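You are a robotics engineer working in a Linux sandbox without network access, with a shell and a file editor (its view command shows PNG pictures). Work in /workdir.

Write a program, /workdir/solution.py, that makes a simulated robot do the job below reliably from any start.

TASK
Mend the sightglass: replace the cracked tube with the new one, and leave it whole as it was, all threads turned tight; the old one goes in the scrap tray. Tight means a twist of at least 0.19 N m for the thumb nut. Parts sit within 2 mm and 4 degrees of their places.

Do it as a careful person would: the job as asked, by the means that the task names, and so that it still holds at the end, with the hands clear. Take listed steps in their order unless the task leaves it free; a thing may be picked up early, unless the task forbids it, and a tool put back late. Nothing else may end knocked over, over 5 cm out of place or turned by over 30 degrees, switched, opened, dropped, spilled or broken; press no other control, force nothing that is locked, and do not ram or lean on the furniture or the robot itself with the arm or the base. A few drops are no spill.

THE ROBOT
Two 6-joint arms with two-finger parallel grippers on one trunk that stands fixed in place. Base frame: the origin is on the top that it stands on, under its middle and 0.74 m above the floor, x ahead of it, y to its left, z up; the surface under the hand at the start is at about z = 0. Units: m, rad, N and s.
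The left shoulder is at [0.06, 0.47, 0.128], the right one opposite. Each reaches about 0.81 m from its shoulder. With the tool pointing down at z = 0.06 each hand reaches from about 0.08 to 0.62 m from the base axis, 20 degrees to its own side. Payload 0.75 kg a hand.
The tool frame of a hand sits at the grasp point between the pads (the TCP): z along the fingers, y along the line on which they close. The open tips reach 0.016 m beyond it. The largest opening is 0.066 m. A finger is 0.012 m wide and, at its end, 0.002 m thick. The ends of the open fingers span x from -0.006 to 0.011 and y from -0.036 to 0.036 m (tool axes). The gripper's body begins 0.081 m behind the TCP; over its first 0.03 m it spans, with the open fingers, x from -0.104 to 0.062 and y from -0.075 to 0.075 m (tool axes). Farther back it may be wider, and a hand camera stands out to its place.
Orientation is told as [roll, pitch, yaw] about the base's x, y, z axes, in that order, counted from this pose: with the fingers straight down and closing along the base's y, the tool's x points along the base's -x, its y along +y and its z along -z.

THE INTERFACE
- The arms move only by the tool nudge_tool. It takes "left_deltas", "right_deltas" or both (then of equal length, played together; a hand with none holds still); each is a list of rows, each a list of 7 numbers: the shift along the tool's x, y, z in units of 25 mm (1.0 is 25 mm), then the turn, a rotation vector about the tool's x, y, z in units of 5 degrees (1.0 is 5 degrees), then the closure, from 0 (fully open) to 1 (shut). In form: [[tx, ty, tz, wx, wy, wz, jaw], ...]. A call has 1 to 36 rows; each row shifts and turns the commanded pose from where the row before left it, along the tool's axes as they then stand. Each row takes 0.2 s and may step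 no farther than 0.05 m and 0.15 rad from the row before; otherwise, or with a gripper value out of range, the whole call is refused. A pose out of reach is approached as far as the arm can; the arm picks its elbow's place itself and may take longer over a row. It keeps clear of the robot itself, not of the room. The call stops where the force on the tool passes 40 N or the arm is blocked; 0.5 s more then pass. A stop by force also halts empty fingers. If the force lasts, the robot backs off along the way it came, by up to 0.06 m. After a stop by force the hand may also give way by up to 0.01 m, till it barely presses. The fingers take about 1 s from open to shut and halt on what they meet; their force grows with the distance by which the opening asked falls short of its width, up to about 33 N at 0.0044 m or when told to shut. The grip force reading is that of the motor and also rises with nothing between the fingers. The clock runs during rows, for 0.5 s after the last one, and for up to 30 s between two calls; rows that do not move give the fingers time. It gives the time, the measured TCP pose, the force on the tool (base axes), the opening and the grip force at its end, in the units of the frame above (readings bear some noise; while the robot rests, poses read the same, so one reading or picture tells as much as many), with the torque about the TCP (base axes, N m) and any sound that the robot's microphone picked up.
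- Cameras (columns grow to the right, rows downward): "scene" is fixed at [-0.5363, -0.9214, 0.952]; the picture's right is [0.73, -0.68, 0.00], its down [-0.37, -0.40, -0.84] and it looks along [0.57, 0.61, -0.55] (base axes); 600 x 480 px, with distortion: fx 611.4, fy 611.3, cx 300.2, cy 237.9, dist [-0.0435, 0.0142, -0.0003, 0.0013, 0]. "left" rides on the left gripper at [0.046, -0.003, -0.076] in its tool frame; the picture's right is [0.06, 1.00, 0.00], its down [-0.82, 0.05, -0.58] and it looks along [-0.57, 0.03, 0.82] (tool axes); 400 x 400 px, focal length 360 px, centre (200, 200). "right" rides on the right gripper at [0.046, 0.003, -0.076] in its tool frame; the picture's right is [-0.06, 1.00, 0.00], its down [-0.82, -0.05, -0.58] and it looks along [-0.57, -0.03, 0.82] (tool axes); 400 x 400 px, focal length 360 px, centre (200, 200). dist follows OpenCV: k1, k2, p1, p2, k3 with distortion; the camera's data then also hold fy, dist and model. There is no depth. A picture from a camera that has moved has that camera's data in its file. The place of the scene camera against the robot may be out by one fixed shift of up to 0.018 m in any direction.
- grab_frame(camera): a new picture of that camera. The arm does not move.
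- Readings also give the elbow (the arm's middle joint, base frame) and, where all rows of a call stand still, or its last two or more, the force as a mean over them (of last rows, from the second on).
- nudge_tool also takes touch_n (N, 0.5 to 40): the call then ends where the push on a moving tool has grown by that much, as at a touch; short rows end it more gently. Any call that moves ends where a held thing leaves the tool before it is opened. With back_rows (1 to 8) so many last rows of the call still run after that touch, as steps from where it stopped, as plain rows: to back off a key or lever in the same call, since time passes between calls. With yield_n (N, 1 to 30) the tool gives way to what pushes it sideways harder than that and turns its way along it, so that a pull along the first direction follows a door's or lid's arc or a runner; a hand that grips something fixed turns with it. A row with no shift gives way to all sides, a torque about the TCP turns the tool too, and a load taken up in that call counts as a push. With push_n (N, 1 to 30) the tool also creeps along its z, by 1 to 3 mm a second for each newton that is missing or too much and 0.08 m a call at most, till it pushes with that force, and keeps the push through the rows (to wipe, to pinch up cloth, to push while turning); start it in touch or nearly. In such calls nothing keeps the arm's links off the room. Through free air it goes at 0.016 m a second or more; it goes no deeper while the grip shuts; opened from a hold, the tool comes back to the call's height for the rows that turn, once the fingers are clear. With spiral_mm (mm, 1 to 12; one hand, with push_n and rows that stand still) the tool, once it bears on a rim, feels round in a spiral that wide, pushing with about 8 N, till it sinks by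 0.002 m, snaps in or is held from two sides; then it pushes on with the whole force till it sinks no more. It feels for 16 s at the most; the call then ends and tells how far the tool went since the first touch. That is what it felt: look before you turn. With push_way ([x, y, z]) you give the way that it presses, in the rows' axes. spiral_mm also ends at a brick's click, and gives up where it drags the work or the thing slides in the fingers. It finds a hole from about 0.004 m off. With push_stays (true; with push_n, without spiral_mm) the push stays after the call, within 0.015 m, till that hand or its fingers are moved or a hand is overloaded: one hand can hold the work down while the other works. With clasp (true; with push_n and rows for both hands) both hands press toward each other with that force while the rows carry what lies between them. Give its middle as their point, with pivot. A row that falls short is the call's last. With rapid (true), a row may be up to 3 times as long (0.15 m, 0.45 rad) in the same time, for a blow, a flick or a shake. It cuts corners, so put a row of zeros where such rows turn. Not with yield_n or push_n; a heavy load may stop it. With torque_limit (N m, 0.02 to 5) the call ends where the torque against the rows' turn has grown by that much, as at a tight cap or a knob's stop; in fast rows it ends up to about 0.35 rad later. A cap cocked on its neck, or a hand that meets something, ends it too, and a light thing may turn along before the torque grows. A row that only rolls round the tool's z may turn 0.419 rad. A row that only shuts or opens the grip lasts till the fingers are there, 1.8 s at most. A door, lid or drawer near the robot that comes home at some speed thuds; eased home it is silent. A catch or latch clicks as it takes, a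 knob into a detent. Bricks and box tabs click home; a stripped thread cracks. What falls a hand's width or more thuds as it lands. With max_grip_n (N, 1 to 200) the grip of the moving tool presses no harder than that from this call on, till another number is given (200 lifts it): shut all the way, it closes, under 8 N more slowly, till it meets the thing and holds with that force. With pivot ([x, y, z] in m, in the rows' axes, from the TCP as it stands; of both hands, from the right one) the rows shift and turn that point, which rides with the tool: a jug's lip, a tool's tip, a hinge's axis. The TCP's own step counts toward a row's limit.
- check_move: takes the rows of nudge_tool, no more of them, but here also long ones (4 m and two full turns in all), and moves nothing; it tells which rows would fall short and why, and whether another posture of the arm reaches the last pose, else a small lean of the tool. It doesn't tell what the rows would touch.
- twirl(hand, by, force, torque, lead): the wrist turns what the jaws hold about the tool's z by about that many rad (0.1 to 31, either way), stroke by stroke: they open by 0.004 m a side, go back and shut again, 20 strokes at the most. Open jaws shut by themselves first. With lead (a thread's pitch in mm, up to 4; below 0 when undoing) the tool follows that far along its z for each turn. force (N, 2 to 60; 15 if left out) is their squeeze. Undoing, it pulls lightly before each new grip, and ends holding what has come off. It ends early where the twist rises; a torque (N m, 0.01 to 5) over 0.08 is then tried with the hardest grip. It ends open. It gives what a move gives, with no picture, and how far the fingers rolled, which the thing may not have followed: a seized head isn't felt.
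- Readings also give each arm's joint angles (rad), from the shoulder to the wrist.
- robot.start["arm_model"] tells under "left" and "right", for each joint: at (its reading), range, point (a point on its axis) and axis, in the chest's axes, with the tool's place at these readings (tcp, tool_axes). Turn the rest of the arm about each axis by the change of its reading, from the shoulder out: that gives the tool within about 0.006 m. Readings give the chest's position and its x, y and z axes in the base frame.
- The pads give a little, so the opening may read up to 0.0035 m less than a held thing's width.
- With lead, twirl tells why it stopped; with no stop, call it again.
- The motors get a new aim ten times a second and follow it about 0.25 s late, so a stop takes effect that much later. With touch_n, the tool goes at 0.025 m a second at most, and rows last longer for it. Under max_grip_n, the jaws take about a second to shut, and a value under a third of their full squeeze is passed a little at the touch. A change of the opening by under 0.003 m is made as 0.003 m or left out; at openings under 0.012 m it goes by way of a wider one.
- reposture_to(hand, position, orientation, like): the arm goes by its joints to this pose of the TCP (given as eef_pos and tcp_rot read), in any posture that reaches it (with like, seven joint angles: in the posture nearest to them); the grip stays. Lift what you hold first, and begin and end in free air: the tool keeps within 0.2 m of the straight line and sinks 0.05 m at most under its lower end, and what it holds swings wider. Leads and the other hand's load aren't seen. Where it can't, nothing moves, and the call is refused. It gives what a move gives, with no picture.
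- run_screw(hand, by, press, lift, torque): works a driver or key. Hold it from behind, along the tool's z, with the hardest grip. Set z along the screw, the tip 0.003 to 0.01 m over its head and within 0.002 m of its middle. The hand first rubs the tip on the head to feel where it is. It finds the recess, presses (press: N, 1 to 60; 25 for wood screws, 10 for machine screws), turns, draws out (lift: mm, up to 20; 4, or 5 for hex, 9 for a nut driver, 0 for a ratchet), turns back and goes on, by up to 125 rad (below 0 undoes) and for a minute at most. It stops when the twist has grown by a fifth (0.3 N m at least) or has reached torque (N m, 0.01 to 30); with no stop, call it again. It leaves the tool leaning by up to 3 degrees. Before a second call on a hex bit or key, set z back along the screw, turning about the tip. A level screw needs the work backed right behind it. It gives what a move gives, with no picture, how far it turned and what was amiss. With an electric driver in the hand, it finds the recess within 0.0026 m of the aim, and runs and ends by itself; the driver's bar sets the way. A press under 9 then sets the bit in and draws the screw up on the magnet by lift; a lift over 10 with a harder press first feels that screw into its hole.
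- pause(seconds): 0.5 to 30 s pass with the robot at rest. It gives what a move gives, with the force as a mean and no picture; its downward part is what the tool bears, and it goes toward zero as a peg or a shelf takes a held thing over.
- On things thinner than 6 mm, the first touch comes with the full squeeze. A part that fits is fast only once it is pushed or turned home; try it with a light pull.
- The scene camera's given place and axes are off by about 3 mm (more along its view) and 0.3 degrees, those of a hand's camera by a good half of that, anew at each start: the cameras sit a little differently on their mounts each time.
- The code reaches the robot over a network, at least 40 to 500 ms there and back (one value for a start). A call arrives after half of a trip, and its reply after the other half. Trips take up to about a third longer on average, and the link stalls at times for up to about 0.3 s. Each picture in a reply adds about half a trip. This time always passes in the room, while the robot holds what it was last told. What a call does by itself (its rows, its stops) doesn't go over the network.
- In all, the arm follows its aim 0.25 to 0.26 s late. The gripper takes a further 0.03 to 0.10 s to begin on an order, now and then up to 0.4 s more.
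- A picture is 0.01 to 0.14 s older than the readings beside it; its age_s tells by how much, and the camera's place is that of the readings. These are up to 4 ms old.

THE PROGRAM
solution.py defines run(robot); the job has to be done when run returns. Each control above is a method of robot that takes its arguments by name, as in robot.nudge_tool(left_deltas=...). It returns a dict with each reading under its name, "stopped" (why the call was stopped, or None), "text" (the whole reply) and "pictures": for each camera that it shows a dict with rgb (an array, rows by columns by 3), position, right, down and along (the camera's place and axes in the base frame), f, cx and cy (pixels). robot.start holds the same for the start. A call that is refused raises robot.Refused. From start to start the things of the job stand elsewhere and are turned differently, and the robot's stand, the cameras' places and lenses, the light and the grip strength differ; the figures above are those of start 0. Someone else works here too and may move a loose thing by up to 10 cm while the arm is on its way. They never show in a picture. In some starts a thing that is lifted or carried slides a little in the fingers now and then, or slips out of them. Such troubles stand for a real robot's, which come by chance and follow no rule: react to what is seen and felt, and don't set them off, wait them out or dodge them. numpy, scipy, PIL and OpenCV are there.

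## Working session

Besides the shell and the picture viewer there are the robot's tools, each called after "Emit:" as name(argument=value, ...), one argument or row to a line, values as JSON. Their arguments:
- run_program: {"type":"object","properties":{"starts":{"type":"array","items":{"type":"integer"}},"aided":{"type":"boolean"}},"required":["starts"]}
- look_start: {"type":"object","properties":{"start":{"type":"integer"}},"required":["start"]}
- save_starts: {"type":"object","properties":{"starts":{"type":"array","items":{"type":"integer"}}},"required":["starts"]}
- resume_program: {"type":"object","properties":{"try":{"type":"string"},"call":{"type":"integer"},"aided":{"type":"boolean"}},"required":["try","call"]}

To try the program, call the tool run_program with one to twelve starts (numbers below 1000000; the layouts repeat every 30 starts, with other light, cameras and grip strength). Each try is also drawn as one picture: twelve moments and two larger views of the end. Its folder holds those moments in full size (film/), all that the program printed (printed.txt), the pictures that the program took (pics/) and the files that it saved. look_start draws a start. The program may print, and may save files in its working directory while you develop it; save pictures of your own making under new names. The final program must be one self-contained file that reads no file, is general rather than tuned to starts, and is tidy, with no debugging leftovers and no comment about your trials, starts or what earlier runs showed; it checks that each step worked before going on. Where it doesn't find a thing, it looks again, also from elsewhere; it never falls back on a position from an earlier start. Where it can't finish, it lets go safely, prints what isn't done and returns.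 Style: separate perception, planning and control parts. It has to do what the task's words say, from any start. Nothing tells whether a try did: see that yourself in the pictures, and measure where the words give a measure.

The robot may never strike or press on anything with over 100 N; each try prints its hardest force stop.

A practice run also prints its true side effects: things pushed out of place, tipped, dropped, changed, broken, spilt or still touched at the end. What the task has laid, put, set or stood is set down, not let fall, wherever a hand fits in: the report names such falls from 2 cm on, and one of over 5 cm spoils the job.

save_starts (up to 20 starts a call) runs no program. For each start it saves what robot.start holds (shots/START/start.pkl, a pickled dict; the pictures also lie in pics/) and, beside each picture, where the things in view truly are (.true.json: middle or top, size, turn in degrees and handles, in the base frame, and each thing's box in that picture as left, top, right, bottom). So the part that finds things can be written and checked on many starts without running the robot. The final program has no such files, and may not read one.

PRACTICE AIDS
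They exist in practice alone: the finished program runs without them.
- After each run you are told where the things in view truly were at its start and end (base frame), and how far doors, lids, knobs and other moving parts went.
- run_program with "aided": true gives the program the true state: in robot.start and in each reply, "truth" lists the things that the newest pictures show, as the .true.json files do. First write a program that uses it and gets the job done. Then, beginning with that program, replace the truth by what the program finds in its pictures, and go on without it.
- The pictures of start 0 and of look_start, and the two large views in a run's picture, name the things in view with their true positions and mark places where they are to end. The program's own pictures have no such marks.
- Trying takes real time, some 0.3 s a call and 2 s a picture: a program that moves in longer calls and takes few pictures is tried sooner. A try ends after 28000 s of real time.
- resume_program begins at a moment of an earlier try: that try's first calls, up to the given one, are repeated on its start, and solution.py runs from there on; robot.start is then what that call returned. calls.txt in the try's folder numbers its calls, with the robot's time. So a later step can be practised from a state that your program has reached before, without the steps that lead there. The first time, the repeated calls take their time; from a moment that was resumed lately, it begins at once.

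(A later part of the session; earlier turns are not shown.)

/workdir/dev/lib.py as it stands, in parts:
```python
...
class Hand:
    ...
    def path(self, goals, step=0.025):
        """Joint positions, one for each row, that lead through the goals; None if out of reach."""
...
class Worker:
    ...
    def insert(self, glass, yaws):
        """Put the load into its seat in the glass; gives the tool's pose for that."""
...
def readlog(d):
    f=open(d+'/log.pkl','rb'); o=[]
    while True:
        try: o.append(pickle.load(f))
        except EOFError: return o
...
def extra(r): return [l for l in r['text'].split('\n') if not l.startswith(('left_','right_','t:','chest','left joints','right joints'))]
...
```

```bash
cd /workdir && cat src/60_skills.py
```

```text
# --------------------------------------------------------------------------------------
# Control: what a hand can do with the parts
# --------------------------------------------------------------------------------------

class Worker:
    """A hand at the bench."""

    STROKE = 2.85
    NUT_GRIP = 0.043
    TIGHT = 0.36
    NUDGES = np.array([(0, 0), (0, 0), (1, 0), (-1, 0), (0, 1), (0, -1),
                       (1, 1), (-1, -1), (1, -1), (-1, 1)])

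    # How deep a part sinks into its seat, how far above that the hand stops to look,
    # the force that presses the part home, and how near home it then has to be.
    SEATINGS = {OLD_TUBE: (0.012, 0.030, 10, 0.0025), NEW_TUBE: (0.008, 0.040, 10, 0.0025),
                UPPER_SEAL: (0.008, 0.025, 5, 0.0055), FLANGE: (0.019, 0.012, 5, 0.0025),
                NUT: (0.008, 0.012, 9, 0.004)}

    def __init__(self, hand, bench):
        self.hand, self.bench = hand, bench

    # ---- getting about

    def travel(self, goal):
        hand = self.hand
        for _ in range(3):
            paths = (hand.path(way) for way in routes(self.bench, hand, goal))
            path = next((path for path in paths if path and not hand.objections(path)), None)
            if path is None:
                break
            if hand.follow(path, rest=2):
                return
            if hand.reply["stopped"]:
                break
        raise Unreachable(f"the {hand.side} hand finds no way")

    def withdraw(self):
        self.travel(pointing_down(self.hand.chain.points[0] * (1, 1, 0) + (0.17, 0, 0.33), 0))

    def best_of(self, part, poses, ignored=(), rise=CARRYING_HEIGHT, T=None):
        """The best of these poses for a hand round a part; the flange keeps its heading."""
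        T = part.T if T is None else T
        liked = part.same_turn(T) if part.shape is FLANGE and part.hold is not None else None
        return best_pose(self.bench, self.hand, poses, swept_hull(part.opening), [part, *ignored],
                         rise, liked, T)

    def grip_at_seat(self, glass, part, yaws, seat):
        poses = [part.grip_pose(yaw, seat) for yaw in yaws]
        return self.best_of(part, poses, [glass.tube, glass.upper_seal, glass.flange], 0.06, seat)

    # ---- looking

    def calibrate(self, stand, tube, looks, enough):
        """Look at the glass from several sides, to learn where the hand truly is."""
        hand = self.hand
        calibration = hand.calibration
        calibration.restart(stand)
        for turn, z, back in looks:
            stand, first = calibration.stand(), not calibration.sightings
            yaw = hand.bearing(stand) + turn
            try:
                self.travel(pointing_down(stand[:3, 3] + (0, 0, z) - back * direction(yaw), yaw))
            except Unreachable:
                continue
            view = hand.view(spread=spread(0.015, 4 * DEG) if first else spread(0.004, 1.5 * DEG))
            bodies, expected = Glass(stand, tube).bodies(), view.T
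            if first:
                scales, rolls = np.linspace(0.88, 1.12, 7), np.linspace(-0.12, 0.12, 7)
                align_roughly(view, bodies, view, 90, scales, rolls)
            else:
                align_roughly(view, bodies, view, 20)
            fit([view], bodies, 5.0, {view: expected})
            if support(bodies) > SURE:
                calibration.add(hand.q, view)
            if len(calibration.sightings) == enough:
                break
        return len(calibration.sightings) > enough / 2

    def sight(self, glass, loose=(), picture=None):
        """Fit the glass to a picture; gives the shift from the bench's frame to the hand's.

        The parts named as loose may sit a little off their seats, and are moved to fit.
        """
        view = self.hand.view(picture, spread(0.7 * MM, 0.15 * DEG))
        expected, bodies = view.T, glass.bodies()
        for part in loose:
            part.spread = spread((1.5 * MM, 1.5 * MM, 1.0 * MM), (0.5 * DEG, 0.5 * DEG, 0))
        fit([view], bodies, 5.0, screens=[self.hand.load] if self.hand.load else [])
        for part in loose:
            part.spread = None
        return expected @ inverse(view.T)

    def sees_seated(self, glass, part):
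        """Whether a picture shows the part where it belongs."""
        part.T = home = glass.home(part)
        self.sight(glass, [part])
        miss, part.T = gap(home, part.T), home
        return part.support > 0.4 and np.linalg.norm(miss[:3]) < 3 * MM

    def see_hold(self):
        """Find how the load sits in the fingers; gives the picture."""
        hand, part = self.hand, self.hand.load
        picture = hand.picture()
        view = View(picture, hand.calibration.mount)
        view.mask_fingers(np.eye(4), hand.opening)
        part.hold = find_hold(view, part)
        return picture

    def locate(self, part, view, centre, reach):
        """Look in a view for a part that is on the table within reach of centre."""
        places = self.bench.free_places(part, centre, reach, 2 * MM)
        others = self.bench.without(part)
        found = find_on_table([view], part.shape, places, others)
        if part.shape in ON_ITS_SIDE and not surest(found, 0.6):
            found += find_on_table([view], part.shape, places, others, toppled=True)
        best = surest(found)
        if best:
            part.settle_at(best.T)
        return bool(best)

    def look_at(self, place, height):
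        """A view of a place on the table, or None if the hand cannot get one."""
        self.hand.jaw = 0.0
        try:
            self.travel(vantage(self.bench, self.hand, place, height))
        except Unreachable:
            return None
        return self.hand.view()

    def roam(self, centre, height=0.22, step=0.12):
        """Views of the table with the places that they show, ever farther from centre."""
        places = grid(centre * (1, 1, 0), 4 * step, step)
        for place in sorted(places, key=lambda place: np.linalg.norm(place - centre)):
            if 0.1 < self.hand.radius(pose(place)) < 0.6 and abs(place[0] - 0.12) < 0.32:
                view = self.look_at(place, height)
                if view:
                    yield view, place

    def seek(self, part):
        for view, place in self.roam(part.T[:3, 3]):
            if self.locate(part, view, place, 0.14):
                return
        raise Unfinished(f"the {part.name} is not to be found")

    def back_off(self, part):
        """Open and lift the hand that has lost a part, which has then fallen from about there."""
        hand = self.hand
        lost = hand.T @ part.hold
        part.T = upright(*lost[:2, 3], 0, heading(lost))
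        hand.grip(part.opening)
        with suppress(Unreachable):
            hand.move(raised(hand.T, 0.02), step=0.007)

    def sees_on_glass(self, glass, part):
        """Whether a lost part has fallen onto the glass."""
        hand, stand, lost, views = self.hand, glass.stand.T, part.T, []
        part.T, hand.jaw = raised(glass.seat(part), 0.02), 0.0
        for yaw in hand.bearing(stand) + np.array([-0.5, 0.7]):
            self.travel(pointing_down(stand[:3, 3] + (0, 0, 0.25) - 0.045 * direction(yaw), yaw))
            views.append(hand.view())
        rise = glass.seat(part)[2, 3] + self.SEATINGS[part.shape][0] - glass.home(part)[2, 3]
        found = find_on_glass(views, part, glass, rise)
        part.T = found.T if found else lost
        if found:
            glass.add(part)
        return bool(found)

    # ---- taking and putting

    def grasp(self, part, grip):
        """Come down on a part and shut the jaws; False if they do not hold it."""
        hand = self.hand
        hand.grip(part.opening)
        if not hand.descend(grip) or abs(hand.grip(0) - part.width) > 3 * MM:
            hand.grip(part.opening)
            hand.move(raised(hand.T, 0.05), step=0.01)
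            return False
        part.hold = inverse(hand.T) @ part.T
        part.hold[1, 3] -= apply(part.hold, (0, 0, part.height - FINGER_TIP))[1] + part.offset[1]
        hand.load = part
        return True

    def take_from_table(self, part):
        hand = self.hand
        for _ in range(8):
            grip = self.best_of(part, table_grips(part))
            hand.jaw = 0.0
            self.travel(grip @ pose((0, 0, -max(0.07, CARRYING_HEIGHT + FINGER_TIP - grip[2, 3]))))
            before = part.T
            if not self.locate(part, hand.view(), before[:3, 3], 0.11):
                self.seek(part)
                continue
            step = gap(before, part.T) * (1, 1, 1, 1, 1, part.shape is FLANGE or part.toppled)
            if np.linalg.norm(step[:3]) > 0.01 or np.linalg.norm(step[3:]) > 20 * DEG:
                continue
            shift = displaced(before, step * (1, 1, 1, 0, 0, 1)) @ inverse(before)
            if self.grasp(part, shift @ grip):
                hand.move(raised(hand.T, 0.015), step=0.005)
                return
        raise Unfinished(f"the {part.name} could not be taken")

    def draw_out(self, height):
        """Lift the load straight up, as long as it comes easily."""
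        hand, start = self.hand, self.hand.T
        for z in np.arange(3, height / MM + 3, 3.5) * MM:
            hand.move(raised(start, z), rest=2)
            if hand.push() < -20:
                hand.pressing = True
                hand.relax()
                return False
        return True

    def grip_in_glass(self, glass, part, yaws):
        hand = self.hand
        for _ in range(3):
            grip = self.grip_at_seat(glass, part, yaws, part.T)
            hand.jaw = 0.0
            self.travel(raised(grip, 0.06))
            shift = self.sight(glass, [part])
            part.T = shift @ part.T
            if self.grasp(part, part.grip_pose(heading(grip))):
                glass.remove(part)
                return
        raise Unfinished(f"the {part.name} could not be gripped")

    def take_from_glass(self, glass, part, yaws, depth):
        """Lift a part off the glass, where it is held by depth of overlap."""
        for _ in range(3):
            self.grip_in_glass(glass, part, yaws)
            if self.draw_out(depth):
                return
            self.hand.press(raised(self.hand.T, -depth), 5)
            self.release()
            glass.add(part)
        raise Unfinished(f"the {part.name} does not come off")

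    def rock_out(self):
        """Tip the held tube over the edge of its foot, so that its seal lets go, and lift it."""
        hand = self.hand
        hand.press(raised(hand.T, -6 * MM), 7)
        start, edge = hand.T, pose((-0.022, 0, hand.load.height))
        for angle in (3, 6, 9):
            tipped = start @ edge @ pose(axes=rot((0, angle * DEG, 0))) @ inverse(edge)
            hand.move(raised(tipped, -2 * MM), rest=2)
            hand.pressing = True
            hand.press(raised(tipped, -6 * MM), 10)
        hand.relax()
        self.draw_out(0.014)
        hand.through([raised(start, 0.026), raised(start, 0.045)], step=0.005, rest=2)

    def take_tube_out(self, glass, tube):
        """Lift a tube out of the glass and leave the lower seal behind."""
        yaws = glass.rod_yaws[:1]
        for _ in range(8):
            self.grip_in_glass(glass, tube, yaws)
            self.rock_out()
            view = self.hand.view(self.see_hold())
            if not (seal_clings(view, tube) or seat_is_empty(view, glass.lower_seal, tube)):
                return
            self.insert(glass, yaws)
            self.release()
            tube.T = glass.seat(tube)
            glass.add(tube)
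        raise Unfinished("the lower seal does not stay in its seat")

    def release(self):
        hand, part = self.hand, self.hand.load
        hand.relax()
        part.T, hand.load = hand.T @ part.hold, None
        hand.grip(part.opening)
        hand.move(raised(hand.T, 0.035), step=0.007)

    def hover(self, spot, ignored=()):
        """Bring the load over a spot; gives the tool's pose for standing it there, and a view."""
        part = self.hand.load
        goal = self.best_of(part, placings(self.bench, self.hand, spot), ignored, T=spot)
        rest = goal @ part.hold
        self.travel(raised(goal, 0.055))
        view = self.hand.view(self.see_hold())
        return rest @ inverse(part.hold), view

    def set_down(self, goal):
        """Lower the load till it stands, and let go; False if it does not come to stand at goal."""
        hand, part = self.hand, self.hand.load
        for height in (0.032, 0.005):
            rests = not hand.descend(raised(goal, height), 2 * MM)
            if rests:
                break
        if not (rests or hand.press(raised(goal, -0.022), 4)) or hand.T[2, 3] > goal[2, 3] + 0.016:
            hand.move(raised(goal, 0.055), step=0.007)
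            return False
        self.release()
        rest = goal @ part.hold
        part.T = displaced(rest, gap(rest, part.T) * (1, 1, 0, 0, 0, 1))
        return True

    def insert(self, glass, yaws):
        """Put the load into its seat in the glass; gives the tool's pose for that."""
        hand, part = self.hand, self.hand.load
        depth, above, force, within = self.SEATINGS[part.shape]
        loose = [glass.tube] if part.shape is UPPER_SEAL else []
        grip = self.grip_at_seat(glass, part, yaws, glass.seat(part))
        self.travel(raised(grip, depth + above))
        for nudge in self.NUDGES:
            seat = self.sight(glass, loose, self.see_hold()) @ glass.seat(part)
            seat[:2, 3] += nudge * 1.3 * MM
            yaw = heading(grip)
            if part.shape is FLANGE:
                yaw += wrapped(part.same_turn(seat) - yaw, THIRDS[1])
            goal = part.held_pose(yaw, seat)
            if hand.descend(raised(goal, depth + 3 * MM)):
                hand.press(raised(goal, -3 * MM), force)
            if hand.T[2, 3] < goal[2, 3] + within:
                return goal
            hand.move(raised(goal, depth + 0.012), step=0.004, rest=2)
        raise Unfinished(f"the {part.name} does not go into its seat")

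    def press_seal_home(self, glass):
        """Push the upper seal down on the tube with both fingertips."""
        hand, seal = self.hand, glass.upper_seal
        yaw = heading(self.grip_at_seat(glass, glass.tube, glass.rod_yaws, glass.tube.T))
        goal = pointing_down(apply(glass.home(seal), (0, 0, 0.011 + FINGER_TIP)), yaw)
        hand.grip(0.04)
        self.travel(raised(goal, 0.025))
        goal = self.sight(glass, [seal]) @ goal
        if hand.descend(raised(goal, 0.008), within=MM):
            hand.press(raised(goal, -2 * MM), 6)
        hand.move(raised(goal, 0.03), step=0.007)

    # ---- threads

    def centre_on(self, nut):
        """Bring the tool over a nut; never too low, where the fingers would meet the flange."""
        hand = self.hand
        for _ in range(4):
            goal = pointing_down(nut.T[:3, 3] + (0, 0, self.NUT_GRIP), heading(hand.T))
            miss = gap(goal, hand.T)[:3] / MM
            if np.hypot(*miss[:2]) < 1.3 and -1.3 < miss[2] < 2.2 and tilt(hand.T) < DEG:
                return
            hand.move(goal, rest=2)
            hand.relax()
        if hand.T[2, 3] < goal[2, 3] - 1.3 * MM:
            hand.move(raised(goal, 3 * MM), rest=2)
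            hand.relax()

    def stroke(self, nut, start, by, **options):
        """Let go of a nut, roll back to start, grip it and turn it; gives the turns made."""
        hand = self.hand
        hand.jaw = 1 - nut.opening / JAW_TRAVEL
        if hand.T[2, 3] < nut.T[2, 3] + self.NUT_GRIP - 1.3 * MM:
            self.centre_on(nut)
        hand.roll(start)
        self.centre_on(nut)
        hand.jaw, before = 1.0, hand.q[5]
        hand.roll(np.clip(before + by, -self.STROKE, self.STROKE), **options)
        turns = (hand.q[5] - before) / TURN if abs(hand.opening - nut.width) < 3 * MM else 0.0
        nut.T = at_height(nut.T, min(nut.T[2, 3] + turns * PITCH, THREAD_START))
        return turns

    def reach_nut(self, glass, nut, roll):
        """Bring the open fingers round a nut on its rod."""
        hand = self.hand
        nut.T, yaw = glass.home(nut), hand.bearing(nut.T) + roll
        hand.jaw = 1 - nut.opening / JAW_TRAVEL
        self.travel(pointing_down(nut.T[:3, 3] + (0, 0, self.NUT_GRIP + 0.03), yaw))
        nut.T = upright(*apply(self.sight(glass), nut.T[:3, 3]))
        hand.descend(pointing_down(nut.T[:3, 3] + (0, 0, self.NUT_GRIP), yaw), within=MM)
        hand.relax()

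    def unscrew(self, glass, nut):
        hand, turns = self.hand, 0.0
        self.reach_nut(glass, nut, 0.0)
        for _ in range(12):
            turns += self.stroke(nut, -self.STROKE, TURN)
            if turns > 6.2:
                nut.hold = inverse(hand.T) @ nut.T
                if self.draw_out(ROD_TOP - THREAD_START + 3 * MM):
                    hand.load = nut
                    glass.remove(nut)
                    return
        raise Unfinished("a thumb nut does not come off")

    def screw_on(self, glass):
        """Set the held nut on its rod and spin it down to just above the flange."""
        hand, nut, turns = self.hand, self.hand.load, 5.6
        nut.T = self.insert(glass, ANY_YAW) @ nut.hold
        hand.load = None
        hand.relax()
        while turns > 0.03:
            turns += self.stroke(nut, self.STROKE, -turns * TURN, torque_limit=0.25)
            if hand.reply["stopped"] or abs(hand.opening - nut.width) > 3 * MM:
                break
        self.leave_nut(nut)

    def feels_tight(self):
        """Turn a gripped nut on in small steps, as long as it resists; True once it is tight."""
        hand, felt = self.hand, []
        for _ in range(14):
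            hand.send([[0, 0, 0, 0, 0, 0.025 / (5 * DEG), 1.0]] + hand.still(1))
            felt.append(hand.reading("ft_torque")[2])
            if len(felt) > 2 and not 0.13 < np.mean(felt[-2:]) < self.TIGHT:
                break
        return np.mean(felt[-2:]) >= self.TIGHT

    def tighten(self, glass, nut, angle):
        """Give a nut at most this much more of a turn; True if it was tight already."""
        hand = self.hand
        self.reach_nut(glass, nut, angle / 2)
        hand.grip(0)
        start = hand.q[5]
        tight = self.feels_tight()
        if not tight and not hand.roll(start - angle, 0.1, torque_limit=0.2):
            tight = self.feels_tight()
        turned = start - hand.q[5]
        self.leave_nut(nut)
        return tight and turned < 15 * DEG

    def leave_nut(self, nut):
        hand = self.hand
        hand.send([[0, 0, 0, 0, 0, -0.03 / (5 * DEG), 1.0]])
        hand.grip(nut.opening)
        hand.move(raised(hand.T, 0.03), step=0.007)
```

```bash
cd /workdir && cat src/70_job.py; cat dev/replay.py dev/trace.py; cat build.sh dev/brief.sh
```

```text
# --------------------------------------------------------------------------------------
# The job
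# --------------------------------------------------------------------------------------

class Job:
    """The left hand takes the glass apart and rebuilds it; the right one scraps the old tube."""

    # Looks at the glass: turn of the hand, its height, and how far back it stands.
    NEAR_LOOKS = [(0.6, 0.29, 0.05), (1.4, 0.25, 0.035), (0.6, 0.22, 0.02), (-0.3, 0.27, 0.045),
                  (-1.2, 0.24, 0.03), (0.0, 0.215, 0.015), (1.0, 0.27, 0.06), (-0.7, 0.25, 0.05)]
    FAR_LOOKS = [(0.0, 0.28, 0.14), (0.5, 0.24, 0.12), (-0.5, 0.24, 0.12), (0.0, 0.2, 0.11),
                 (0.9, 0.24, 0.11), (0.25, 0.26, 0.19), (-0.25, 0.22, 0.18), (-0.9, 0.24, 0.11)]

    def __init__(self, robot):
        self.robot = robot
        hands = Hand(robot, "left"), Hand(robot, "right")
        self.bench = Bench(hands)
        self.left, self.right = (Worker(hand, self.bench) for hand in hands)
        self.glass = self.old_tube = self.new_tube = self.tray = None
        self.spots = {}

    def steps(self):
        return [self.find_glass, self.survey_bench, self.take_nuts_off, self.take_flange_off,
                self.take_seal_off, self.take_tube_out, self.put_tube_in, self.put_seal_on,
                self.put_flange_on, self.put_nuts_on, self.tighten_nuts, self.scrap_tube]

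    # ---- finding things

    def scene(self):
        """A view from the fixed camera, brought into line with the glass once that is known."""
        view = View(self.robot.grab_frame(camera="scene")["pictures"]["scene"],
                    spread=spread(0.012, 0.3 * DEG))
        if self.glass:
            expected, bodies = view.T, self.glass.bodies()
            align_roughly(view, bodies, view, 25)
            fit([view], bodies, 2.0, {view: expected})
        view.spread = None
        return view

    def overviews(self, bearings=(-125, -70, -15), radius=0.13):
        """Views of the table from high above the left arm's base."""
        hand = self.left.hand
        for bearing in np.array(bearings) * DEG:
            place = hand.chain.points[0] * (1, 1, 0) + radius * direction(bearing) + (0, 0, 0.31)
            self.left.travel(pointing_down(place, bearing))
            yield hand.view()

    def first_views(self):
        yield self.scene()
        self.left.withdraw()
        yield self.scene()
        yield from self.overviews((-70, -100, -45), 0.22)

    def find_glass(self):
        for worker in (self.left, self.right):
            worker.hand.find_mount(self.robot.start["pictures"][worker.hand.side])
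        if self.right.hand.T[1, 3] > -0.35:
            self.right.withdraw()
        calibration = self.left.hand.calibration
        for view in self.first_views():
            for guess in glass_guesses(view):
                if self.left.calibrate(guess, OLD_TUBE, self.NEAR_LOOKS, 6):
                    calibration.anchor = calibration.stand()
                    self.glass = Glass(calibration.anchor)
                    self.old_tube = self.glass.tube
                    self.bench.things += self.glass.bodies()
                    return
                calibration.restart(guess)
        raise Unfinished("the sight glass is not to be found")

    def survey_bench(self):
        bench, left = self.bench, self.left
        scenes, views = [self.scene()], list(self.overviews())
        scenes.append(self.scene())
        for find in (find_leaflet, find_tray):
            found = find([scenes[-1], *views], bench.things)
            found = found or find([self.scene(), *self.overviews((-40, -90), 0.2)], bench.things)
            bench.things += [found] if found else []
        bell = find_bell([*views, *scenes], bench.things)
        bench.things += [bell] if bell else []
        self.tray = next((thing for thing in bench.things if thing.shape is TRAY), None)
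        middle = np.array([0.15, 0.25, 0])
        self.new_tube = tube = Part("new tube", NEW_TUBE, pose(middle))
        places = bench.free_places(tube, middle, (0.3, 0.35), 0.003)
        tube.T = (surest(find_on_table(views, NEW_TUBE, places, bench.things), 0.4) or tube).T
        left.seek(tube)
        bench.things.append(tube)
        bench.bare_within = bare_table(scenes + views, bench.things, self.glass.stand.T[:3, 3])
        self.plan_parking()

    # ---- moving parts

    def free_spot(self, hand, part):
        """A place on the table for a part; the right hand has to reach the old tube there."""
        stand = self.glass.stand
        if part is self.old_tube:
            taker, near = self.right.hand, (self.tray or stand).T[:3, 3]
        else:
            taker, near = hand, hand.chain.points[0] + 0.25 * direction(hand.bearing(stand.T))
        return parking_spot(self.bench, hand, taker, part, near)

    def plan_parking(self):
        """Choose places for the parts that come off, the most demanding first."""
        glass, things = self.glass, self.bench.things
        for part in (glass.tube, glass.flange, glass.upper_seal, *glass.nuts):
            self.spots[part] = self.free_spot(self.left.hand, part)
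            things.append(Body(part.shape, self.spots[part]))
        del things[-len(self.spots):]

    def fetch(self, worker, part):
        glass = self.glass
        if part not in glass.seated:
            worker.take_from_table(part)
        elif part.shape is NUT and np.linalg.norm(gap(part.T, glass.home(part))[:3]) < 3 * MM:
            worker.unscrew(glass, part)
        elif part.shape is FLANGE:
            worker.take_from_glass(glass, part, glass.rod_yaws, 0.021)
        elif part.shape in (UPPER_SEAL, NUT):
            worker.take_from_glass(glass, part, ANY_YAW, 0.01)
        else:
            worker.take_tube_out(glass, part)

    def transfer(self, worker, part, put):
        """Fetch a part and put it somewhere; begin again if it slips away or is held aslant."""
        for _ in range(6):
            try:
                self.fetch(worker, part)
                if part is self.old_tube or tilt(part.hold) < 10 * DEG:
                    return put()
                self.put_on_table(worker)
            except Dropped:
                worker.back_off(part)
                if worker is self.right and self.sees_tube_in_tray():
                    return
                if worker is self.right or not worker.sees_on_glass(self.glass, part):
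                    worker.seek(part)
        raise Unfinished(f"the {part.name} keeps slipping from the fingers")

    def put_on_table(self, worker):
        """Stand what a hand holds on its planned place, or else on any that is free."""
        bench, part = self.bench, worker.hand.load
        spot = self.spots.pop(part, None)
        for _ in range(12):
            if spot is None or bench.clearance(apply(spot, part.shape.hull()), part) < 0.012:
                spot = self.free_spot(worker.hand, part)
            with suppress(Unreachable):
                if worker.set_down(worker.hover(spot)[0]):
                    return
            bench.rule_out(spot)
            spot = None
        raise Unfinished(f"the {part.name} cannot be put down")

    def park(self, part):
        """Take a part out of the glass and stand it on the table."""
        self.transfer(self.left, part, lambda: self.put_on_table(self.left))

    def fit_in(self, part, yaws=ANY_YAW):
        """Put a part where it belongs in the glass; if it does not sit there, take it out again."""
        glass, left = self.glass, self.left

        def put():
            if part.shape is NUT:
                return left.screw_on(glass)
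            left.insert(glass, yaws)
            left.release()

        for _ in range(3):
            self.transfer(left, part, put)
            glass.add(part)
            if part.shape is UPPER_SEAL and part.T[2, 3] > glass.home(part)[2, 3] + 2.5 * MM:
                left.press_seal_home(glass)
            if left.sees_seated(glass, part):
                return
        raise Unfinished(f"the {part.name} does not sit right")

    # ---- the steps

    def take_nuts_off(self):
        for nut in self.glass.nuts:
            self.park(nut)

    def take_flange_off(self):
        self.park(self.glass.flange)

    def take_seal_off(self):
        self.park(self.glass.upper_seal)

    def take_tube_out(self):
        self.park(self.old_tube)

    def put_tube_in(self):
        self.glass.tube = self.new_tube
        self.fit_in(self.new_tube, self.glass.rod_yaws)

    def put_seal_on(self):
        self.fit_in(self.glass.upper_seal)

    def put_flange_on(self):
        self.fit_in(self.glass.flange, self.glass.rod_yaws)

    def put_nuts_on(self):
        for nut in self.glass.nuts:
            self.fit_in(nut)

    def tighten_nuts(self):
        glass, left = self.glass, self.left
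        for _ in range(10):
            if all([left.tighten(glass, nut, 120 * DEG) for nut in glass.nuts]):
                left.withdraw()
                return
        raise Unfinished("the thumb nuts do not come tight")

    def sees_tube_in_tray(self):
        """Find the tray anew with the right hand's camera; True if the cracked tube is in it."""
        bench = self.bench
        centre = self.tray.T[:3, 3] if self.tray else self.old_tube.T[:3, 3] - (0, 0.15, 0)
        bench.things = bench.without(self.tray)
        for view, _ in self.right.roam(centre, 0.26, 0.15):
            self.tray = find_tray([view], bench.things)
            if self.tray:
                bench.things.append(self.tray)
                return holds_amber(view, self.tray)
        raise Unfinished("the scrap tray is not to be found")

    def put_in_tray(self):
        """Put the held tube into the tray, or beside it if the tray is no longer where it was."""
        right, tube = self.right, self.old_tube
        goal, view = right.hover(raised(self.tray.T, TRAY_FLOOR), [self.tray])
        tray = Body(TRAY, self.tray.T, spread((4 * MM, 4 * MM, MM), (0, 0, 2 * DEG)))
        view.mask(tube)
        fit([view], [tray], 8.0)
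        if tray.support > 0.4 and right.set_down(goal):
            return
        self.put_on_table(right)

    def scrap_tube(self):
        glass, right, tube = self.glass, self.right, self.old_tube
        if not right.calibrate(glass.stand.T, NEW_TUBE, self.FAR_LOOKS, 4):
            raise Unfinished("the right hand does not find the sight glass")
        right.hand.calibration.anchor = glass.stand.T
        for _ in range(4):
            if self.sees_tube_in_tray():
                right.withdraw()
                return
            self.transfer(right, tube, self.put_in_tray)
        raise Unfinished("the cracked tube is not in the scrap tray")

    # ---- giving up

    def let_go(self):
        """Stand what the hands still hold on the table, and take the hands away."""
        for worker in (self.left, self.right):
            hand = worker.hand
            with suppress(Unfinished, Dropped, self.robot.Refused):
                if hand.load:
                    self.put_on_table(worker)
                elif hand.jaw == 1:
                    hand.grip(JAW_TRAVEL / 2)
                worker.withdraw()


def run(robot):
    job = Job(robot)
    steps = job.steps()
    try:
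        while steps:
            steps[0]()
            steps.pop(0)
        print("The sight glass is mended and the cracked tube is in the scrap tray.")
    except (Unfinished, robot.Refused) as reason:
        print(f"Stopped: {reason}.")
        print("Not done:", ", ".join(step.__name__.replace("_", " ") for step in steps))
        job.let_go()
# replay(run,ck): offline job at a checkpoint, fed from the run's log
import sys,os; sys.path.insert(0,'/workdir/dev')
import lib; from lib import *
class Fake:
    class Refused(Exception): pass
    start={}
def replay(run,ck):
    os.makedirs('/tmp/rp',exist_ok=True); os.chdir('/tmp/rp')
    robot=Log(Fake(),(run,10**6)); robot.note=lambda *a:None
    job,k=restore(robot,run,ck); return robot,job,job.steps()[k]

# ---- tracing wrappers (dev only)
_fit=fit; _nfit=[0]; SAVE=True
def fit(views,bodies,blur=4.0,anchors=None,screens=()):
    before={i:(anchors or {}).get(i,i.T) for i in [*views,*bodies] if i.spread is not None}
    _fit(views,bodies,blur,anchors,screens)
    if _log is None: return
    import inspect
    say('  fit',inspect.stack()[1].function,' '.join('%s:%.2f/%d'%(getattr(b,'name','b')[:7].replace(' ','_'),b.support,b.points) for b in bodies if b.points),*[('view' if isinstance(i,View) else 'body')+str(gap(T,i.T)*np.r_[[1e3]*3,[1/DEG]*3]) for i,T in before.items()])
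    if SAVE:
        _nfit[0]+=1; os.makedirs('fits',exist_ok=True)
        im=cv2.resize(views[0].rgb,None,fx=1.25,fy=1.25,interpolation=cv2.INTER_CUBIC); im=(255*(im/255.)**0.7).astype(np.uint8)
        for b in bodies:
            o=Outline(views[0],b,[*bodies,*screens])
            if not len(o.own): continue
            o.search(5)
            for u,k in zip(o.pixels,o.match(1.0)[1]): cv2.circle(im,tuple(np.round((u+.5)*1.25-.5).astype(int).tolist()),1,(0,255,0) if k>.5 else (255,0,0),-1)
        cv2.putText(im,'%d %s'%(_log.n,inspect.stack()[1].function),(5,15),0,0.5,(255,255,0))
        cv2.imwrite('fits/%04d_%03d.jpg'%(_log.n,_nfit[0]),im[...,::-1])
_send=Hand.send
def _traced_send(self,rows,**o):
    ok=_send(self,rows,**o); r=self.reply
    e=[x for x in extra(r) if x.strip() and not x.startswith(('stopped in row','stops so far'))]
    if e or (r['stopped'] and 'torque grew' not in r['stopped']): say('  !!',r['stopped'] or '',e)
    return ok
Hand.send=_traced_send
def _wrap(cls,name,fmt=None):
    f=getattr(cls,name)
    def g(self,*a,**k):
        r=f(self,*a,**k)
        if _log is not None:
            h=self if isinstance(self,Hand) else self.hand
            part=[x.name for x in a if isinstance(x,Part)]
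            goal=[x for x in a if isinstance(x,np.ndarray) and x.shape==(4,4)]
            say(name,part or '', r if isinstance(r,(bool,float,np.bool_)) else '','t%.0f'%h.reply['t'],'p',h.T[:3,3]*1e3,'yaw%.0f'%(heading(h.T)/DEG),('miss %s'%(gap(goal[0],h.T)*np.r_[[1e3]*3,[1/DEG]*3])) if goal and cls is Hand else '','w%.1f'%(h.opening*1e3),'Fz%.0f'%h.reading('contact_force')[2],'Tz%.2f'%h.reading('ft_torque')[2],tr(h.load or (a[0] if a and isinstance(a[0],Part) else None),h))
        return r
    setattr(cls,name,g)
def tr(part,h):
    if part is None or not _log.truth: return ''
    c=(h.T@part.hold if h.load is part else part.T)[:3,3]; nm=part.name.replace('upper ','rubber ').replace('lower ','rubber ')
    L=[t for t in _log.truth if t['name']==nm and 'centre' in t]
    if not L: return ''
    t=min(L,key=lambda t:np.linalg.norm(t['centre']-c)); return 'TRUE %s foot %s tilt %s'%(t['centre'][:2],t['foot_top_z'][0],t['tilt'])
for n in ('descend','press'): _wrap(Hand,n)
for n in ('grasp','draw_out','release','screw_on','press_seal_home','tighten','unscrew','locate','insert','set_down'): _wrap(Worker,n)
def drive(robot,resume=None,until=99,replay=None):
    global _log
    robot=_log=Log(robot,replay)
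    if resume: job,k0=restore(robot,*resume)
    else: job,k0=Job(robot),0
    for k,step in enumerate(job.steps()):
        if k0<=k<=until:
            say('=====',step.__name__)
            try: step()
            except Exception as e:
                import traceback; say('FAILED',repr(e),' < '.join('%s:%d'%(f.name,f.lineno) for f in traceback.extract_tb(e.__traceback__)[::-1] if f.name not in('g','_traced_send'))); return job
            checkpoint(robot,(job,k+1),step.__name__)
    return job

_fh=find_hold
def find_hold(view,part):
    T=_fh(view,part); g=gap(part.hold,T)*np.r_[[1e3]*3,[1/DEG]*3]
    say('  hold',part.name,g,'NOTE slid' if abs(g[:3]).max()>4 or abs(g[3:5]).max()>3 else ''); return T
_fl=find_large
def find_large(views,shape,*a):
    b=_fl(views,shape,*a); say('  large',shape is TRAY,b and (round(b.support,2),b.T[:2,3],round(heading(b.T)/DEG)),'' if b and b.support>.55 else 'NOTE weak'); return b
_sc=seal_clings
def seal_clings(view,tube):
    c=_sc(view,tube)
    if c: say('NOTE cling')
    return c
_tr=Worker.back_off
def _trace(self,part):
    say('NOTE dropped',part.name,(self.hand.T@part.hold)[:3,3]*1e3,[(t['centre'],t['tilt']) for t in _log.truth or [] if t['name'][-4:]==part.name[-4:]]); _tr(self,part)
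Worker.back_off=_trace
_og=Worker.sees_on_glass
def _ong(self,glass,part):
    r=_og(self,glass,part); say('NOTE on glass',r,part.T[:3,3]*1e3,'tilt',tilt(part.T)/DEG); return r
Worker.sees_on_glass=_ong
_ha=holds_amber
def holds_amber(view,tray):
    r=_ha(view,tray); say('amber',r,[apply(inverse(tray.T),p)[:2]*1e3 for p in coloured_places(view,AMBER,0.035,width=0.025)]); return r
_ro=Bench.rule_out
def _rule(self,spot): say('  ruled out',spot[:2,3]); _ro(self,spot)
Bench.rule_out=_rule
_sk=Worker.seek
def _seek(self,part):
    b=part.T[:3,3]; _sk(self,part); say('NOTE' if np.linalg.norm(b-part.T[:3,3])>.02 else '','seek',part.name,b*1e3,part.T[:3,3]*1e3)
Worker.seek=_seek
_ft=Worker.feels_tight
def _feels(self):
    r=_ft(self); say('   felt',r,self.hand.reading('ft_torque')[2]); return r
Worker.feels_tight=_feels

_ss=Worker.sees_seated
def _sees(self,glass,part):
    r=_ss(self,glass,part); say('' if r else 'NOTE','seated',part.name,r,'%.2f'%part.support,tr(part,self.hand)); return r
Worker.sees_seated=_sees

_sis=seat_is_empty
def seat_ratio(view,seal,tube):
    eye=apply(inverse(seal.T),view.T[:3,3]); front=np.arctan2(eye[1],eye[0])
    arc,flanks=(direction(front+np.array(a)*DEG) for a in (range(-44,45,4),(-100,-90,-80,80,90,100)))
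    rings=[apply(seal.T,r*arc+(0,0,0.003)) for r in (0.0205,0.022,0.0235)]; rings=[g[in_sight(view,g,[tube])] for g in rings]
    return np.round([view.shade(g)/view.shade(apply(seal.T,0.042*flanks)) if len(g)>2 else -1 for g in rings],2)
def seat_is_empty(view,seal,tube):
    r=_sis(view,seal,tube); say('NOTE' if r else '','empty',r,seat_ratio(view,seal,tube)); return r
#!/bin/bash
cd /workdir; if [ -z "$1" ]; then cat src/*.py > solution.py; else cat src/*.py dev/devtools.py "$@" > solution.py; fi; cat src/*.py dev/devtools.py > dev/lib.py; python3 -m py_compile solution.py
#!/bin/bash
# brief.sh N : unusual lines of the newest N runs
for d in $(ls -d /workdir/runs/*/ | tail -$1); do echo "## $d $(grep -c CHECKPOINT $d/say.txt) $(grep CHECKPOINT $d/say.txt | awk '{printf "%s ",$3}')"; grep -av "NOTE find_large\|NOTE things" $d/say.txt | grep -a "FAILED\|!!\|NOTE\|grasp.*False\|locate.*False\|draw_out.*False" | cut -c1-${2:-220} | head -${3:-8}; done
```

```bash
cd /workdir && cat dev/devtools.py | head -120; tail -30 runs/075_start198/say.txt | cut -c1-220; sed -n 850,875p runs/075_start198/calls.txt | cut -c1-200
```

```text
# ---------------- dev tools ----------------
import pickle, json, sys, os, time
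np.set_printoptions(precision=2, suppress=True, linewidth=220)
class Log:
    def __init__(s,robot,replay=None):
        s._r=robot; s.start=robot.start; s.Refused=robot.Refused; s.n=0; s.t=0; s.old=[]
        if replay:
            L=readlog('/workdir/runs/'+replay[0]); s.start=L[0][2]; s.old=L[1:replay[1]+1]
        s.truth=s.start.get('truth')
        s._f=open('log.pkl','wb'); s.note('start',{},s.start)
    def note(s,name,k,r):
        pickle.dump((name,k,r),s._f); s._f.flush()
    def __getattr__(s,name):
        def f(**k):
            if s.n<len(s.old):
                n0,k0,r=s.old[s.n]
                if n0!=name: raise RuntimeError('replay differs at %d: %s %s'%(s.n+1,n0,name))
            else:
                try: r=getattr(s._r,name)(**k)
                except s.Refused as e: r=dict(refused=str(e))
            s.n+=1; s.note(name,k,r)
            if 'refused' in r: raise s.Refused(r['refused'])
            s.truth=r.get('truth',s.truth); s.t=r.get('t',s.t); return r
        return f
def readlog(d):
    f=open(d+'/log.pkl','rb'); o=[]
    while True:
        try: o.append(pickle.load(f))
        except EOFError: return o
_out=None; _log=None
def say(*a):
    global _out
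    if _out is None: _out=open('say.txt','w')
    print('[%s]'%(_log.n if _log else ''),*a,file=_out,flush=True)
def extra(r): return [l for l in r['text'].split('\n') if not l.startswith(('left_','right_','t:','chest','left joints','right joints'))]
def show(h,tag='',goal=None):
    r=h.reply; T=h.T
    say(tag,'t',r['t'],'p',T[:3,3]*1e3,'yaw %.1f tilt %.1f'%(heading(T)/DEG,tilt(T)/DEG),'' if goal is None else 'miss %s'%(gap(goal,T)*np.r_[[1e3]*3,[1/DEG]*3]),'w',h.opening,'g',h.reading('grasp_force'),'F',h.reading('contact_force'),'T',h.reading('ft_torque'),r['stopped'] or '',extra(r) or '')
def truths(log,names=('nut','flange','seal','tube')):
    return '; '.join('%s %s y%s t%s'%(t['name'],t['centre'],t['yaw'],t['tilt']) for t in log.truth if any(n in t['name'] for n in names) and 'centre' in t)
def overlay(view,bodies,sc=1.5):
    im=cv2.resize(view.rgb,None,fx=sc,fy=sc,interpolation=cv2.INTER_CUBIC); im=(255*(im/255.)**0.7).astype(np.uint8)
    for b in bodies:
        o=Outline(view,b,bodies)
        if not len(o.own): continue
        o.search(5); w=o.match(1.0)[1]
        for u,k in zip(o.pixels,w): cv2.circle(im,tuple(np.round((u+.5)*sc-.5).astype(int).tolist()),1,(0,255,0) if k>.5 else (255,0,0),-1)
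    return im
def save(ims,path,cols=3):
    h=max(i.shape[0] for i in ims);w=max(i.shape[1] for i in ims); W=np.zeros((h*((len(ims)+cols-1)//cols),w*min(cols,len(ims)),3),np.uint8)
    for k,i in enumerate(ims): W[k//cols*h:k//cols*h+i.shape[0],k%cols*w:k%cols*w+i.shape[1]]=i
    cv2.imwrite(path,W[...,::-1])
class _P(pickle.Pickler):
    def persistent_id(s,o):
        if isinstance(o,Log): return ('robot',)
        if isinstance(o,type) and globals().get(o.__name__) is o and o.__module__==Log.__module__: return ('g',o.__name__)
        if isinstance(o,(Shape,)) or type(o).__name__=='Kind':
            for n,v in list(globals().items()):
                if v is o: return ('g',n)
class _U(pickle.Unpickler):
    def persistent_load(s,p): return s.robot if p[0]=='robot' else globals()[p[1]]
def checkpoint(robot,state,tag=''):
    _P(open('ck_%d.pkl'%robot.n,'wb')).dump((robot.start,state)); say('CHECKPOINT',robot.n,tag)
def restore(robot,run,n):
    u=_U(open('/workdir/runs/%s/ck_%d.pkl'%(run,n),'rb')); u.robot=robot; start,state=u.load()
    if robot is not None: robot.start=start; robot.n=n
    return state
[749]    felt True 0.4
[752] tighten ['thumb nut'] False t1366 p [157.71 112.37 221.32] yaw-122  w36.3 Fz-6 Tz-0.03 
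[755]   fit sight b:0.77/77 new_tub:0.80/11 upper_s:0.77/9 top_fla:0.77/190 thumb_n:0.27/65 thumb_n:0.56/69 thumb_n:0.45/15 view[ 0.52 -0.28  0.09  0.03 -0.1   0.15]
[759] descend  True t1378 p [ 91.37 148.03 188.36] yaw-25 miss [-0.1  -0.8  -0.48 -0.04 -0.28 -0.34] w36.3 Fz5 Tz0.05 
[764]    felt False 0.12
[769]    felt True 0.39
[772] tighten ['thumb nut'] False t1398 p [ 91.27 148.97 222.23] yaw-81  w35.5 Fz-5 Tz-0.05 
[775]   fit sight b:0.71/38 new_tub:0.77/31 upper_s:0.85/20 top_fla:0.81/125 thumb_n:0.37/26 thumb_n:0.55/68 view[ 0.66  0.38 -0.01  0.07 -0.1  -0.16]
[779] descend  True t1410 p [ 92.22  72.29 189.2 ] yaw-25 miss [ 0.4   0.23  0.23 -0.01 -0.19  0.2 ] w35.5 Fz3 Tz-0.03 
[784]    felt False 0.03
[792]    felt True 0.38
[795] tighten ['thumb nut'] False t1435 p [ 91.58  72.37 221.37] yaw-116  w35.5 Fz-7 Tz0.05 
[798]   fit sight new_tub:0.11/6 top_fla:0.83/85 thumb_n:0.44/69 view[ 1.    0.16  0.03  0.03 -0.11  0.02]
[806] descend  True t1454 p [157.41 110.69 188.09] yaw-15 miss [ 0.22  0.01 -0.8   0.38  0.02  0.07] w35.5 Fz-4 Tz-0.01 
[811]    felt True 0.42
[814] tighten ['thumb nut'] True t1465 p [158.03 111.51 217.6 ] yaw-17  w35.5 Fz-6 Tz0.01 
[817]   fit sight b:0.73/80 new_tub:0.71/10 upper_s:0.87/9 top_fla:0.78/190 thumb_n:0.23/67 thumb_n:0.59/72 thumb_n:0.31/13 view[ 0.4  -0.35 -0.22  0.01 -0.15  0.23]
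[821] descend  True t1475 p [ 90.95 149.64 188.58] yaw-24 miss [-0.48  0.75 -0.53  0.22  0.03  0.12] w35.5 Fz3 Tz-0.02 
[828]    felt True 0.39
[831] tighten ['thumb nut'] True t1488 p [ 91.07 148.74 217.07] yaw-30  w36.3 Fz-6 Tz-0.03 
[834]   fit sight b:0.73/33 new_tub:0.74/33 upper_s:0.85/20 top_fla:0.82/126 thumb_n:0.36/26 thumb_n:0.52/70 view[ 0.64  0.33  0.29  0.07 -0.07 -0.2 ]
[843] descend  True t1506 p [ 92.88  71.5  190.44] yaw-25 miss [ 0.95 -0.65  1.76 -0.3   0.14  0.15] w36.3 Fz4 Tz0.02 
[848]    felt True 0.38
[851] tighten ['thumb nut'] True t1516 p [ 92.21  72.81 217.49] yaw-28  w35.5 Fz-5 Tz-0.03 
[853] CHECKPOINT 853 tighten_nuts
[853] ===== scrap_tube
[857]   fit calibrate b:0.78/124 cracked:0.81/12 upper_s:0.79/11 top_fla:0.73/178 thumb_n:0.74/48 thumb_n:0.55/39 thumb_n:0.66/55 view[ 2.94  1.8  -1.31 -2.53 -3.94  2.76]
[860]   fit calibrate b:0.79/151 cracked:0.71/19 upper_s:0.69/10 top_fla:0.75/193 thumb_n:0.71/62 thumb_n:0.47/41 thumb_n:0.68/63 view[-0.78  0.94  0.53 -0.05 -0.09 -0.07]
[863]   fit calibrate b:0.80/142 cracked:0.61/18 upper_s:0.67/9 top_fla:0.75/205 thumb_n:0.63/55 thumb_n:0.69/56 thumb_n:0.70/68 view[ 0.76  1.09  0.73 -0.29  0.04  0.02]
[883] FAILED Unfinished('the scrap tray is not to be found') sees_tube_in_tray:2078 < scrap_tube:2097 < drive:2251
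850 1514.6 s nudge_tool
851 1516.4 s nudge_tool
852 1517.1 s check_move
853 1524.5 s nudge_tool
854 1524.9 s check_move
855 1532.9 s nudge_tool
856 1534.5 s nudge_tool
857 1534.8 s grab_frame
858 1535.8 s check_move
859 1538.2 s nudge_tool
860 1538.5 s grab_frame
861 1539.4 s check_move
862 1543.1 s nudge_tool
863 1543.4 s grab_frame
864 1547.2 s check_move
865 1548.0 s check_move
866 1548.8 s check_move
867 1549.7 s check_move
868 1550.6 s check_move
869 1551.5 s check_move
870 1552.3 s check_move
871 1553.2 s check_move
872 1554.1 s check_move
873 1555.0 s check_move
874 1556.0 s check_move
875 1557.0 s check_move
```

```bash
cd /workdir && cat src/10_geometry.py
```

```text
"""Mend the sight glass: put the new tube in place of the cracked one, and scrap that.

Parts of this file, in order: geometry, the parts' shapes, perception, planning, control,
and the job itself.
"""

from contextlib import suppress

import cv2
import numpy as np
from scipy import ndimage
from scipy.spatial.transform import Rotation

# --------------------------------------------------------------------------------------
# Geometry
# --------------------------------------------------------------------------------------

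MM = 0.001
DEG = np.pi / 180
TURN = 2 * np.pi
FINGERS_DOWN = np.diag([-1.0, 1.0, -1.0])
BLUE_LINE = 2


def rot(vector):
    return cv2.Rodrigues(np.asarray(vector, float))[0]


def rotvec(matrix):
    return Rotation.from_matrix(matrix).as_rotvec()


def pose(position=(0, 0, 0), axes=None):
    T = np.eye(4)
    T[:3, 3] = position
    if axes is not None:
        T[:3, :3] = axes
    return T


def inverse(T):
    return pose(-T[:3, :3].T @ T[:3, 3], T[:3, :3].T)


def apply(T, points):
    return np.asarray(points) @ T[:3, :3].T + T[:3, 3]


def orthonormal(matrix):
    u, _, v = np.linalg.svd(np.asarray(matrix, float))
    return u @ v


def upright(x, y, z=0.0, yaw=0.0):
    return pose((x, y, z), rot((0, 0, yaw)))


def pointing_down(position, yaw):
    return pose(position, rot((0, 0, yaw)) @ FINGERS_DOWN)


def raised(T, height):
    return pose((0, 0, height)) @ T


def at_height(T, z):
    return raised(T, z - T[2, 3])


def displaced(T, step):
    """T shifted by step[:3] and turned about its own origin by step[3:], in outer axes."""
    return pose(T[:3, 3] + step[:3], rot(step[3:]) @ T[:3, :3])


def gap(start, goal):
    """The step that displaces start to goal."""
    return np.r_[goal[:3, 3] - start[:3, 3], rotvec(goal[:3, :3] @ start[:3, :3].T)]


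def heading(T):
    """Turn about the vertical, for parts and for a hand that points down alike."""
    return np.arctan2(-T[0, 1], T[1, 1])


def tilt(T):
    return np.arccos(min(1.0, abs(T[2, 2])))


def wrapped(angle, period=TURN):
    return (angle + period / 2) % period - period / 2


def direction(angle):
    """The level unit vector of an angle, or one row for each of several angles."""
    return np.stack([np.cos(angle), np.sin(angle), np.zeros_like(angle, float)], axis=-1)


def grid(centre, reach, step):
    """Places on a level square round centre."""
    x, y = np.meshgrid(*[np.arange(-r, r + step / 2, step) for r in np.broadcast_to(reach, 2)])
    return np.c_[x.ravel(), y.ravel(), 0 * x.ravel()] + centre


def spread(shift, turn):
    """Six standard deviations of a pose, each given as one number or as three."""
    return np.r_[np.broadcast_to(shift, 3), np.broadcast_to(turn, 3)] + 1e-7


class Shape:
    """A rigid thing made of parallel cylinders, with the edges that show in pictures.

    solids   (x, y, inner radius, outer radius, bottom, top): these hide what lies behind
    circles  (x, y, radius, z, contrast)
    walls    (x, y, radius, bottom, top, contrast): the two outlines of a cylinder
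    lines    (from, to, contrast)
    blocks   (outward normals, offsets): convex lumps, which do so too
    contrast is +1 where the outside is brighter, -1 where it is darker, 0 for either, and
    BLUE_LINE for a printed line.
    """

    def __init__(self, solids=(), circles=(), walls=(), lines=(), blocks=(), opaque=True):
        self.solids, self.circles, self.walls = list(solids), list(circles), list(walls)
        self.lines, self.blocks, self.opaque = list(lines), list(blocks), opaque

    def __add__(self, other):
        return Shape(self.solids + other.solids, self.circles + other.circles,
                     self.walls + other.walls, self.lines + other.lines,
                     self.blocks + other.blocks, self.opaque and other.opaque)

    def distance(self, points):
        """How far each point is from the thing, with its bores counted as filled."""
        x, y, z = np.asarray(points).T
        gaps = [np.maximum(np.hypot(x - cx, y - cy) - outer, np.maximum(z0 - z, z - z1))
                for cx, cy, _, outer, z0, z1 in self.solids]
        gaps += [(points @ normals.T - offsets).max(1) for normals, offsets in self.blocks]
        return np.min(gaps, axis=0)

    def hull(self):
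        """Points round the rims of the solids."""
        ring = np.array([direction(a) for a in np.arange(0, 360, 15) * DEG])
        return np.concatenate([ring * outer + (x, y, z) for x, y, _, outer, *ends in self.solids
                               for z in ends])

    def edges(self, eye, step):
        """Points on the edges as seen from eye: place, tangent, outward way, contrast."""
        runs = [(np.zeros((0, 3)), 0, 0, 0)]
        for x, y, r, z, contrast in self.circles:
            a = np.linspace(0, TURN, max(16, int(TURN * r / step)), endpoint=False)
            out = np.c_[np.cos(a), np.sin(a), 0 * a]
            runs.append((out * r + (x, y, z), np.cross((0, 0, 1), out), out, contrast))
        for x, y, r, z0, z1, contrast in self.walls:
            dx, dy = eye[0] - x, eye[1] - y
            half = np.arccos(r / max(np.hypot(dx, dy), r))
            n = max(2, int((z1 - z0) / step))
            rise = np.outer(z0 + (z1 - z0) * (np.arange(n) + 0.5) / n, (0, 0, 1))
            for side in (half, -half):
                out = direction(np.arctan2(dy, dx) + side)
                runs.append((rise + out * r + (x, y, 0), (0, 0, 1), out, contrast))
        for a, b, contrast in self.lines:
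            way = np.subtract(b, a)
            n = max(2, int(np.linalg.norm(way) / step))
            along = way / np.linalg.norm(way)
            runs.append((a + np.outer((np.arange(n) + 0.5) / n, way), along,
                         np.cross(along, (0, 0, 1)), contrast))
        points, tangents, outward = (
            np.concatenate([np.broadcast_to(run[k], run[0].shape) for run in runs])
            for k in range(3))
        return points, tangents, outward, np.concatenate([np.full(len(r[0]), r[3]) for r in runs])

    def hides(self, points, eye, skin=0.3 * MM):
        """Which points lie behind this thing, as seen from eye."""
        ray = eye - points
        rise = np.where(abs(ray[:, 2]) < 1e-9, 1e-9, ray[:, 2])
        run = (ray[:, :2] ** 2).sum(1) + 1e-12
        hidden = np.zeros(len(points), bool)
        for x, y, inner, outer, z0, z1 in self.solids if self.opaque else ():
            a, b = (z0 + skin - points[:, 2]) / rise, (z1 - skin - points[:, 2]) / rise
            first, last = np.clip(np.minimum(a, b), 0, 1), np.clip(np.maximum(a, b), 0, 1)
            origin = points[:, :2] - (x, y)
            closest = np.clip(-(origin * ray[:, :2]).sum(1) / run, first, last)
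            near, enter, leave = (np.hypot(*(origin + ray[:, :2] * t[:, None]).T)
                                  for t in (closest, first, last))
            in_wall = np.maximum(enter, leave) > inner + skin * (inner > 0)
            hidden |= (last > first) & (near < outer - skin) & in_wall
        for normals, offsets in self.blocks:
            outside, closing = points @ normals.T - offsets + skin, -ray @ normals.T
            crossing = outside / np.where(abs(closing) < 1e-9, 1e-9, closing)
            first = np.where(closing >= 0, crossing, 0).max(1)
            hidden |= np.where(closing < 0, crossing, 1).min(1) > np.maximum(first, 0)
        return hidden


class Body:
    """A shape at a pose. With a spread, a fit to pictures may move it by about that much."""

    def __init__(self, shape, T, spread=None):
        self.shape, self.T, self.spread = shape, T, spread
        self.support = 0.0
        self.points = 0
        self.information = None
```

```bash
cd /workdir && python3 - <<'E'
import sys; sys.path.insert(0,'dev')
from lib import *
L=readlog('runs/075_start198')
for n in list(range(861,872))+[883]:
    if n>=len(L): break
    name,k,r=L[n]
    print(n,name,(len(k.get('right_deltas',[]))), r.get('refused') or [l for l in extra(r)][:4], r.get('right_eef_pos'))
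E
```

```text
861 check_move 12 ['every row is in reach'] None
862 nudge_tool 14 [] [0.0453, 0.0149, 0.2345]
863 grab_frame 0 ['taken'] None
864 check_move 13 ['every row is in reach'] None
865 check_move 12 ['every row is in reach'] None
866 check_move 9 ['every row is in reach'] None
867 check_move 15 ['every row is in reach'] None
868 check_move 16 ['every row is in reach'] None
869 check_move 11 ['every row is in reach'] None
870 check_move 17 ['every row is in reach'] None
871 check_move 12 ['every row is in reach'] None
883 check_move 24 ['every row is in reach'] None
```

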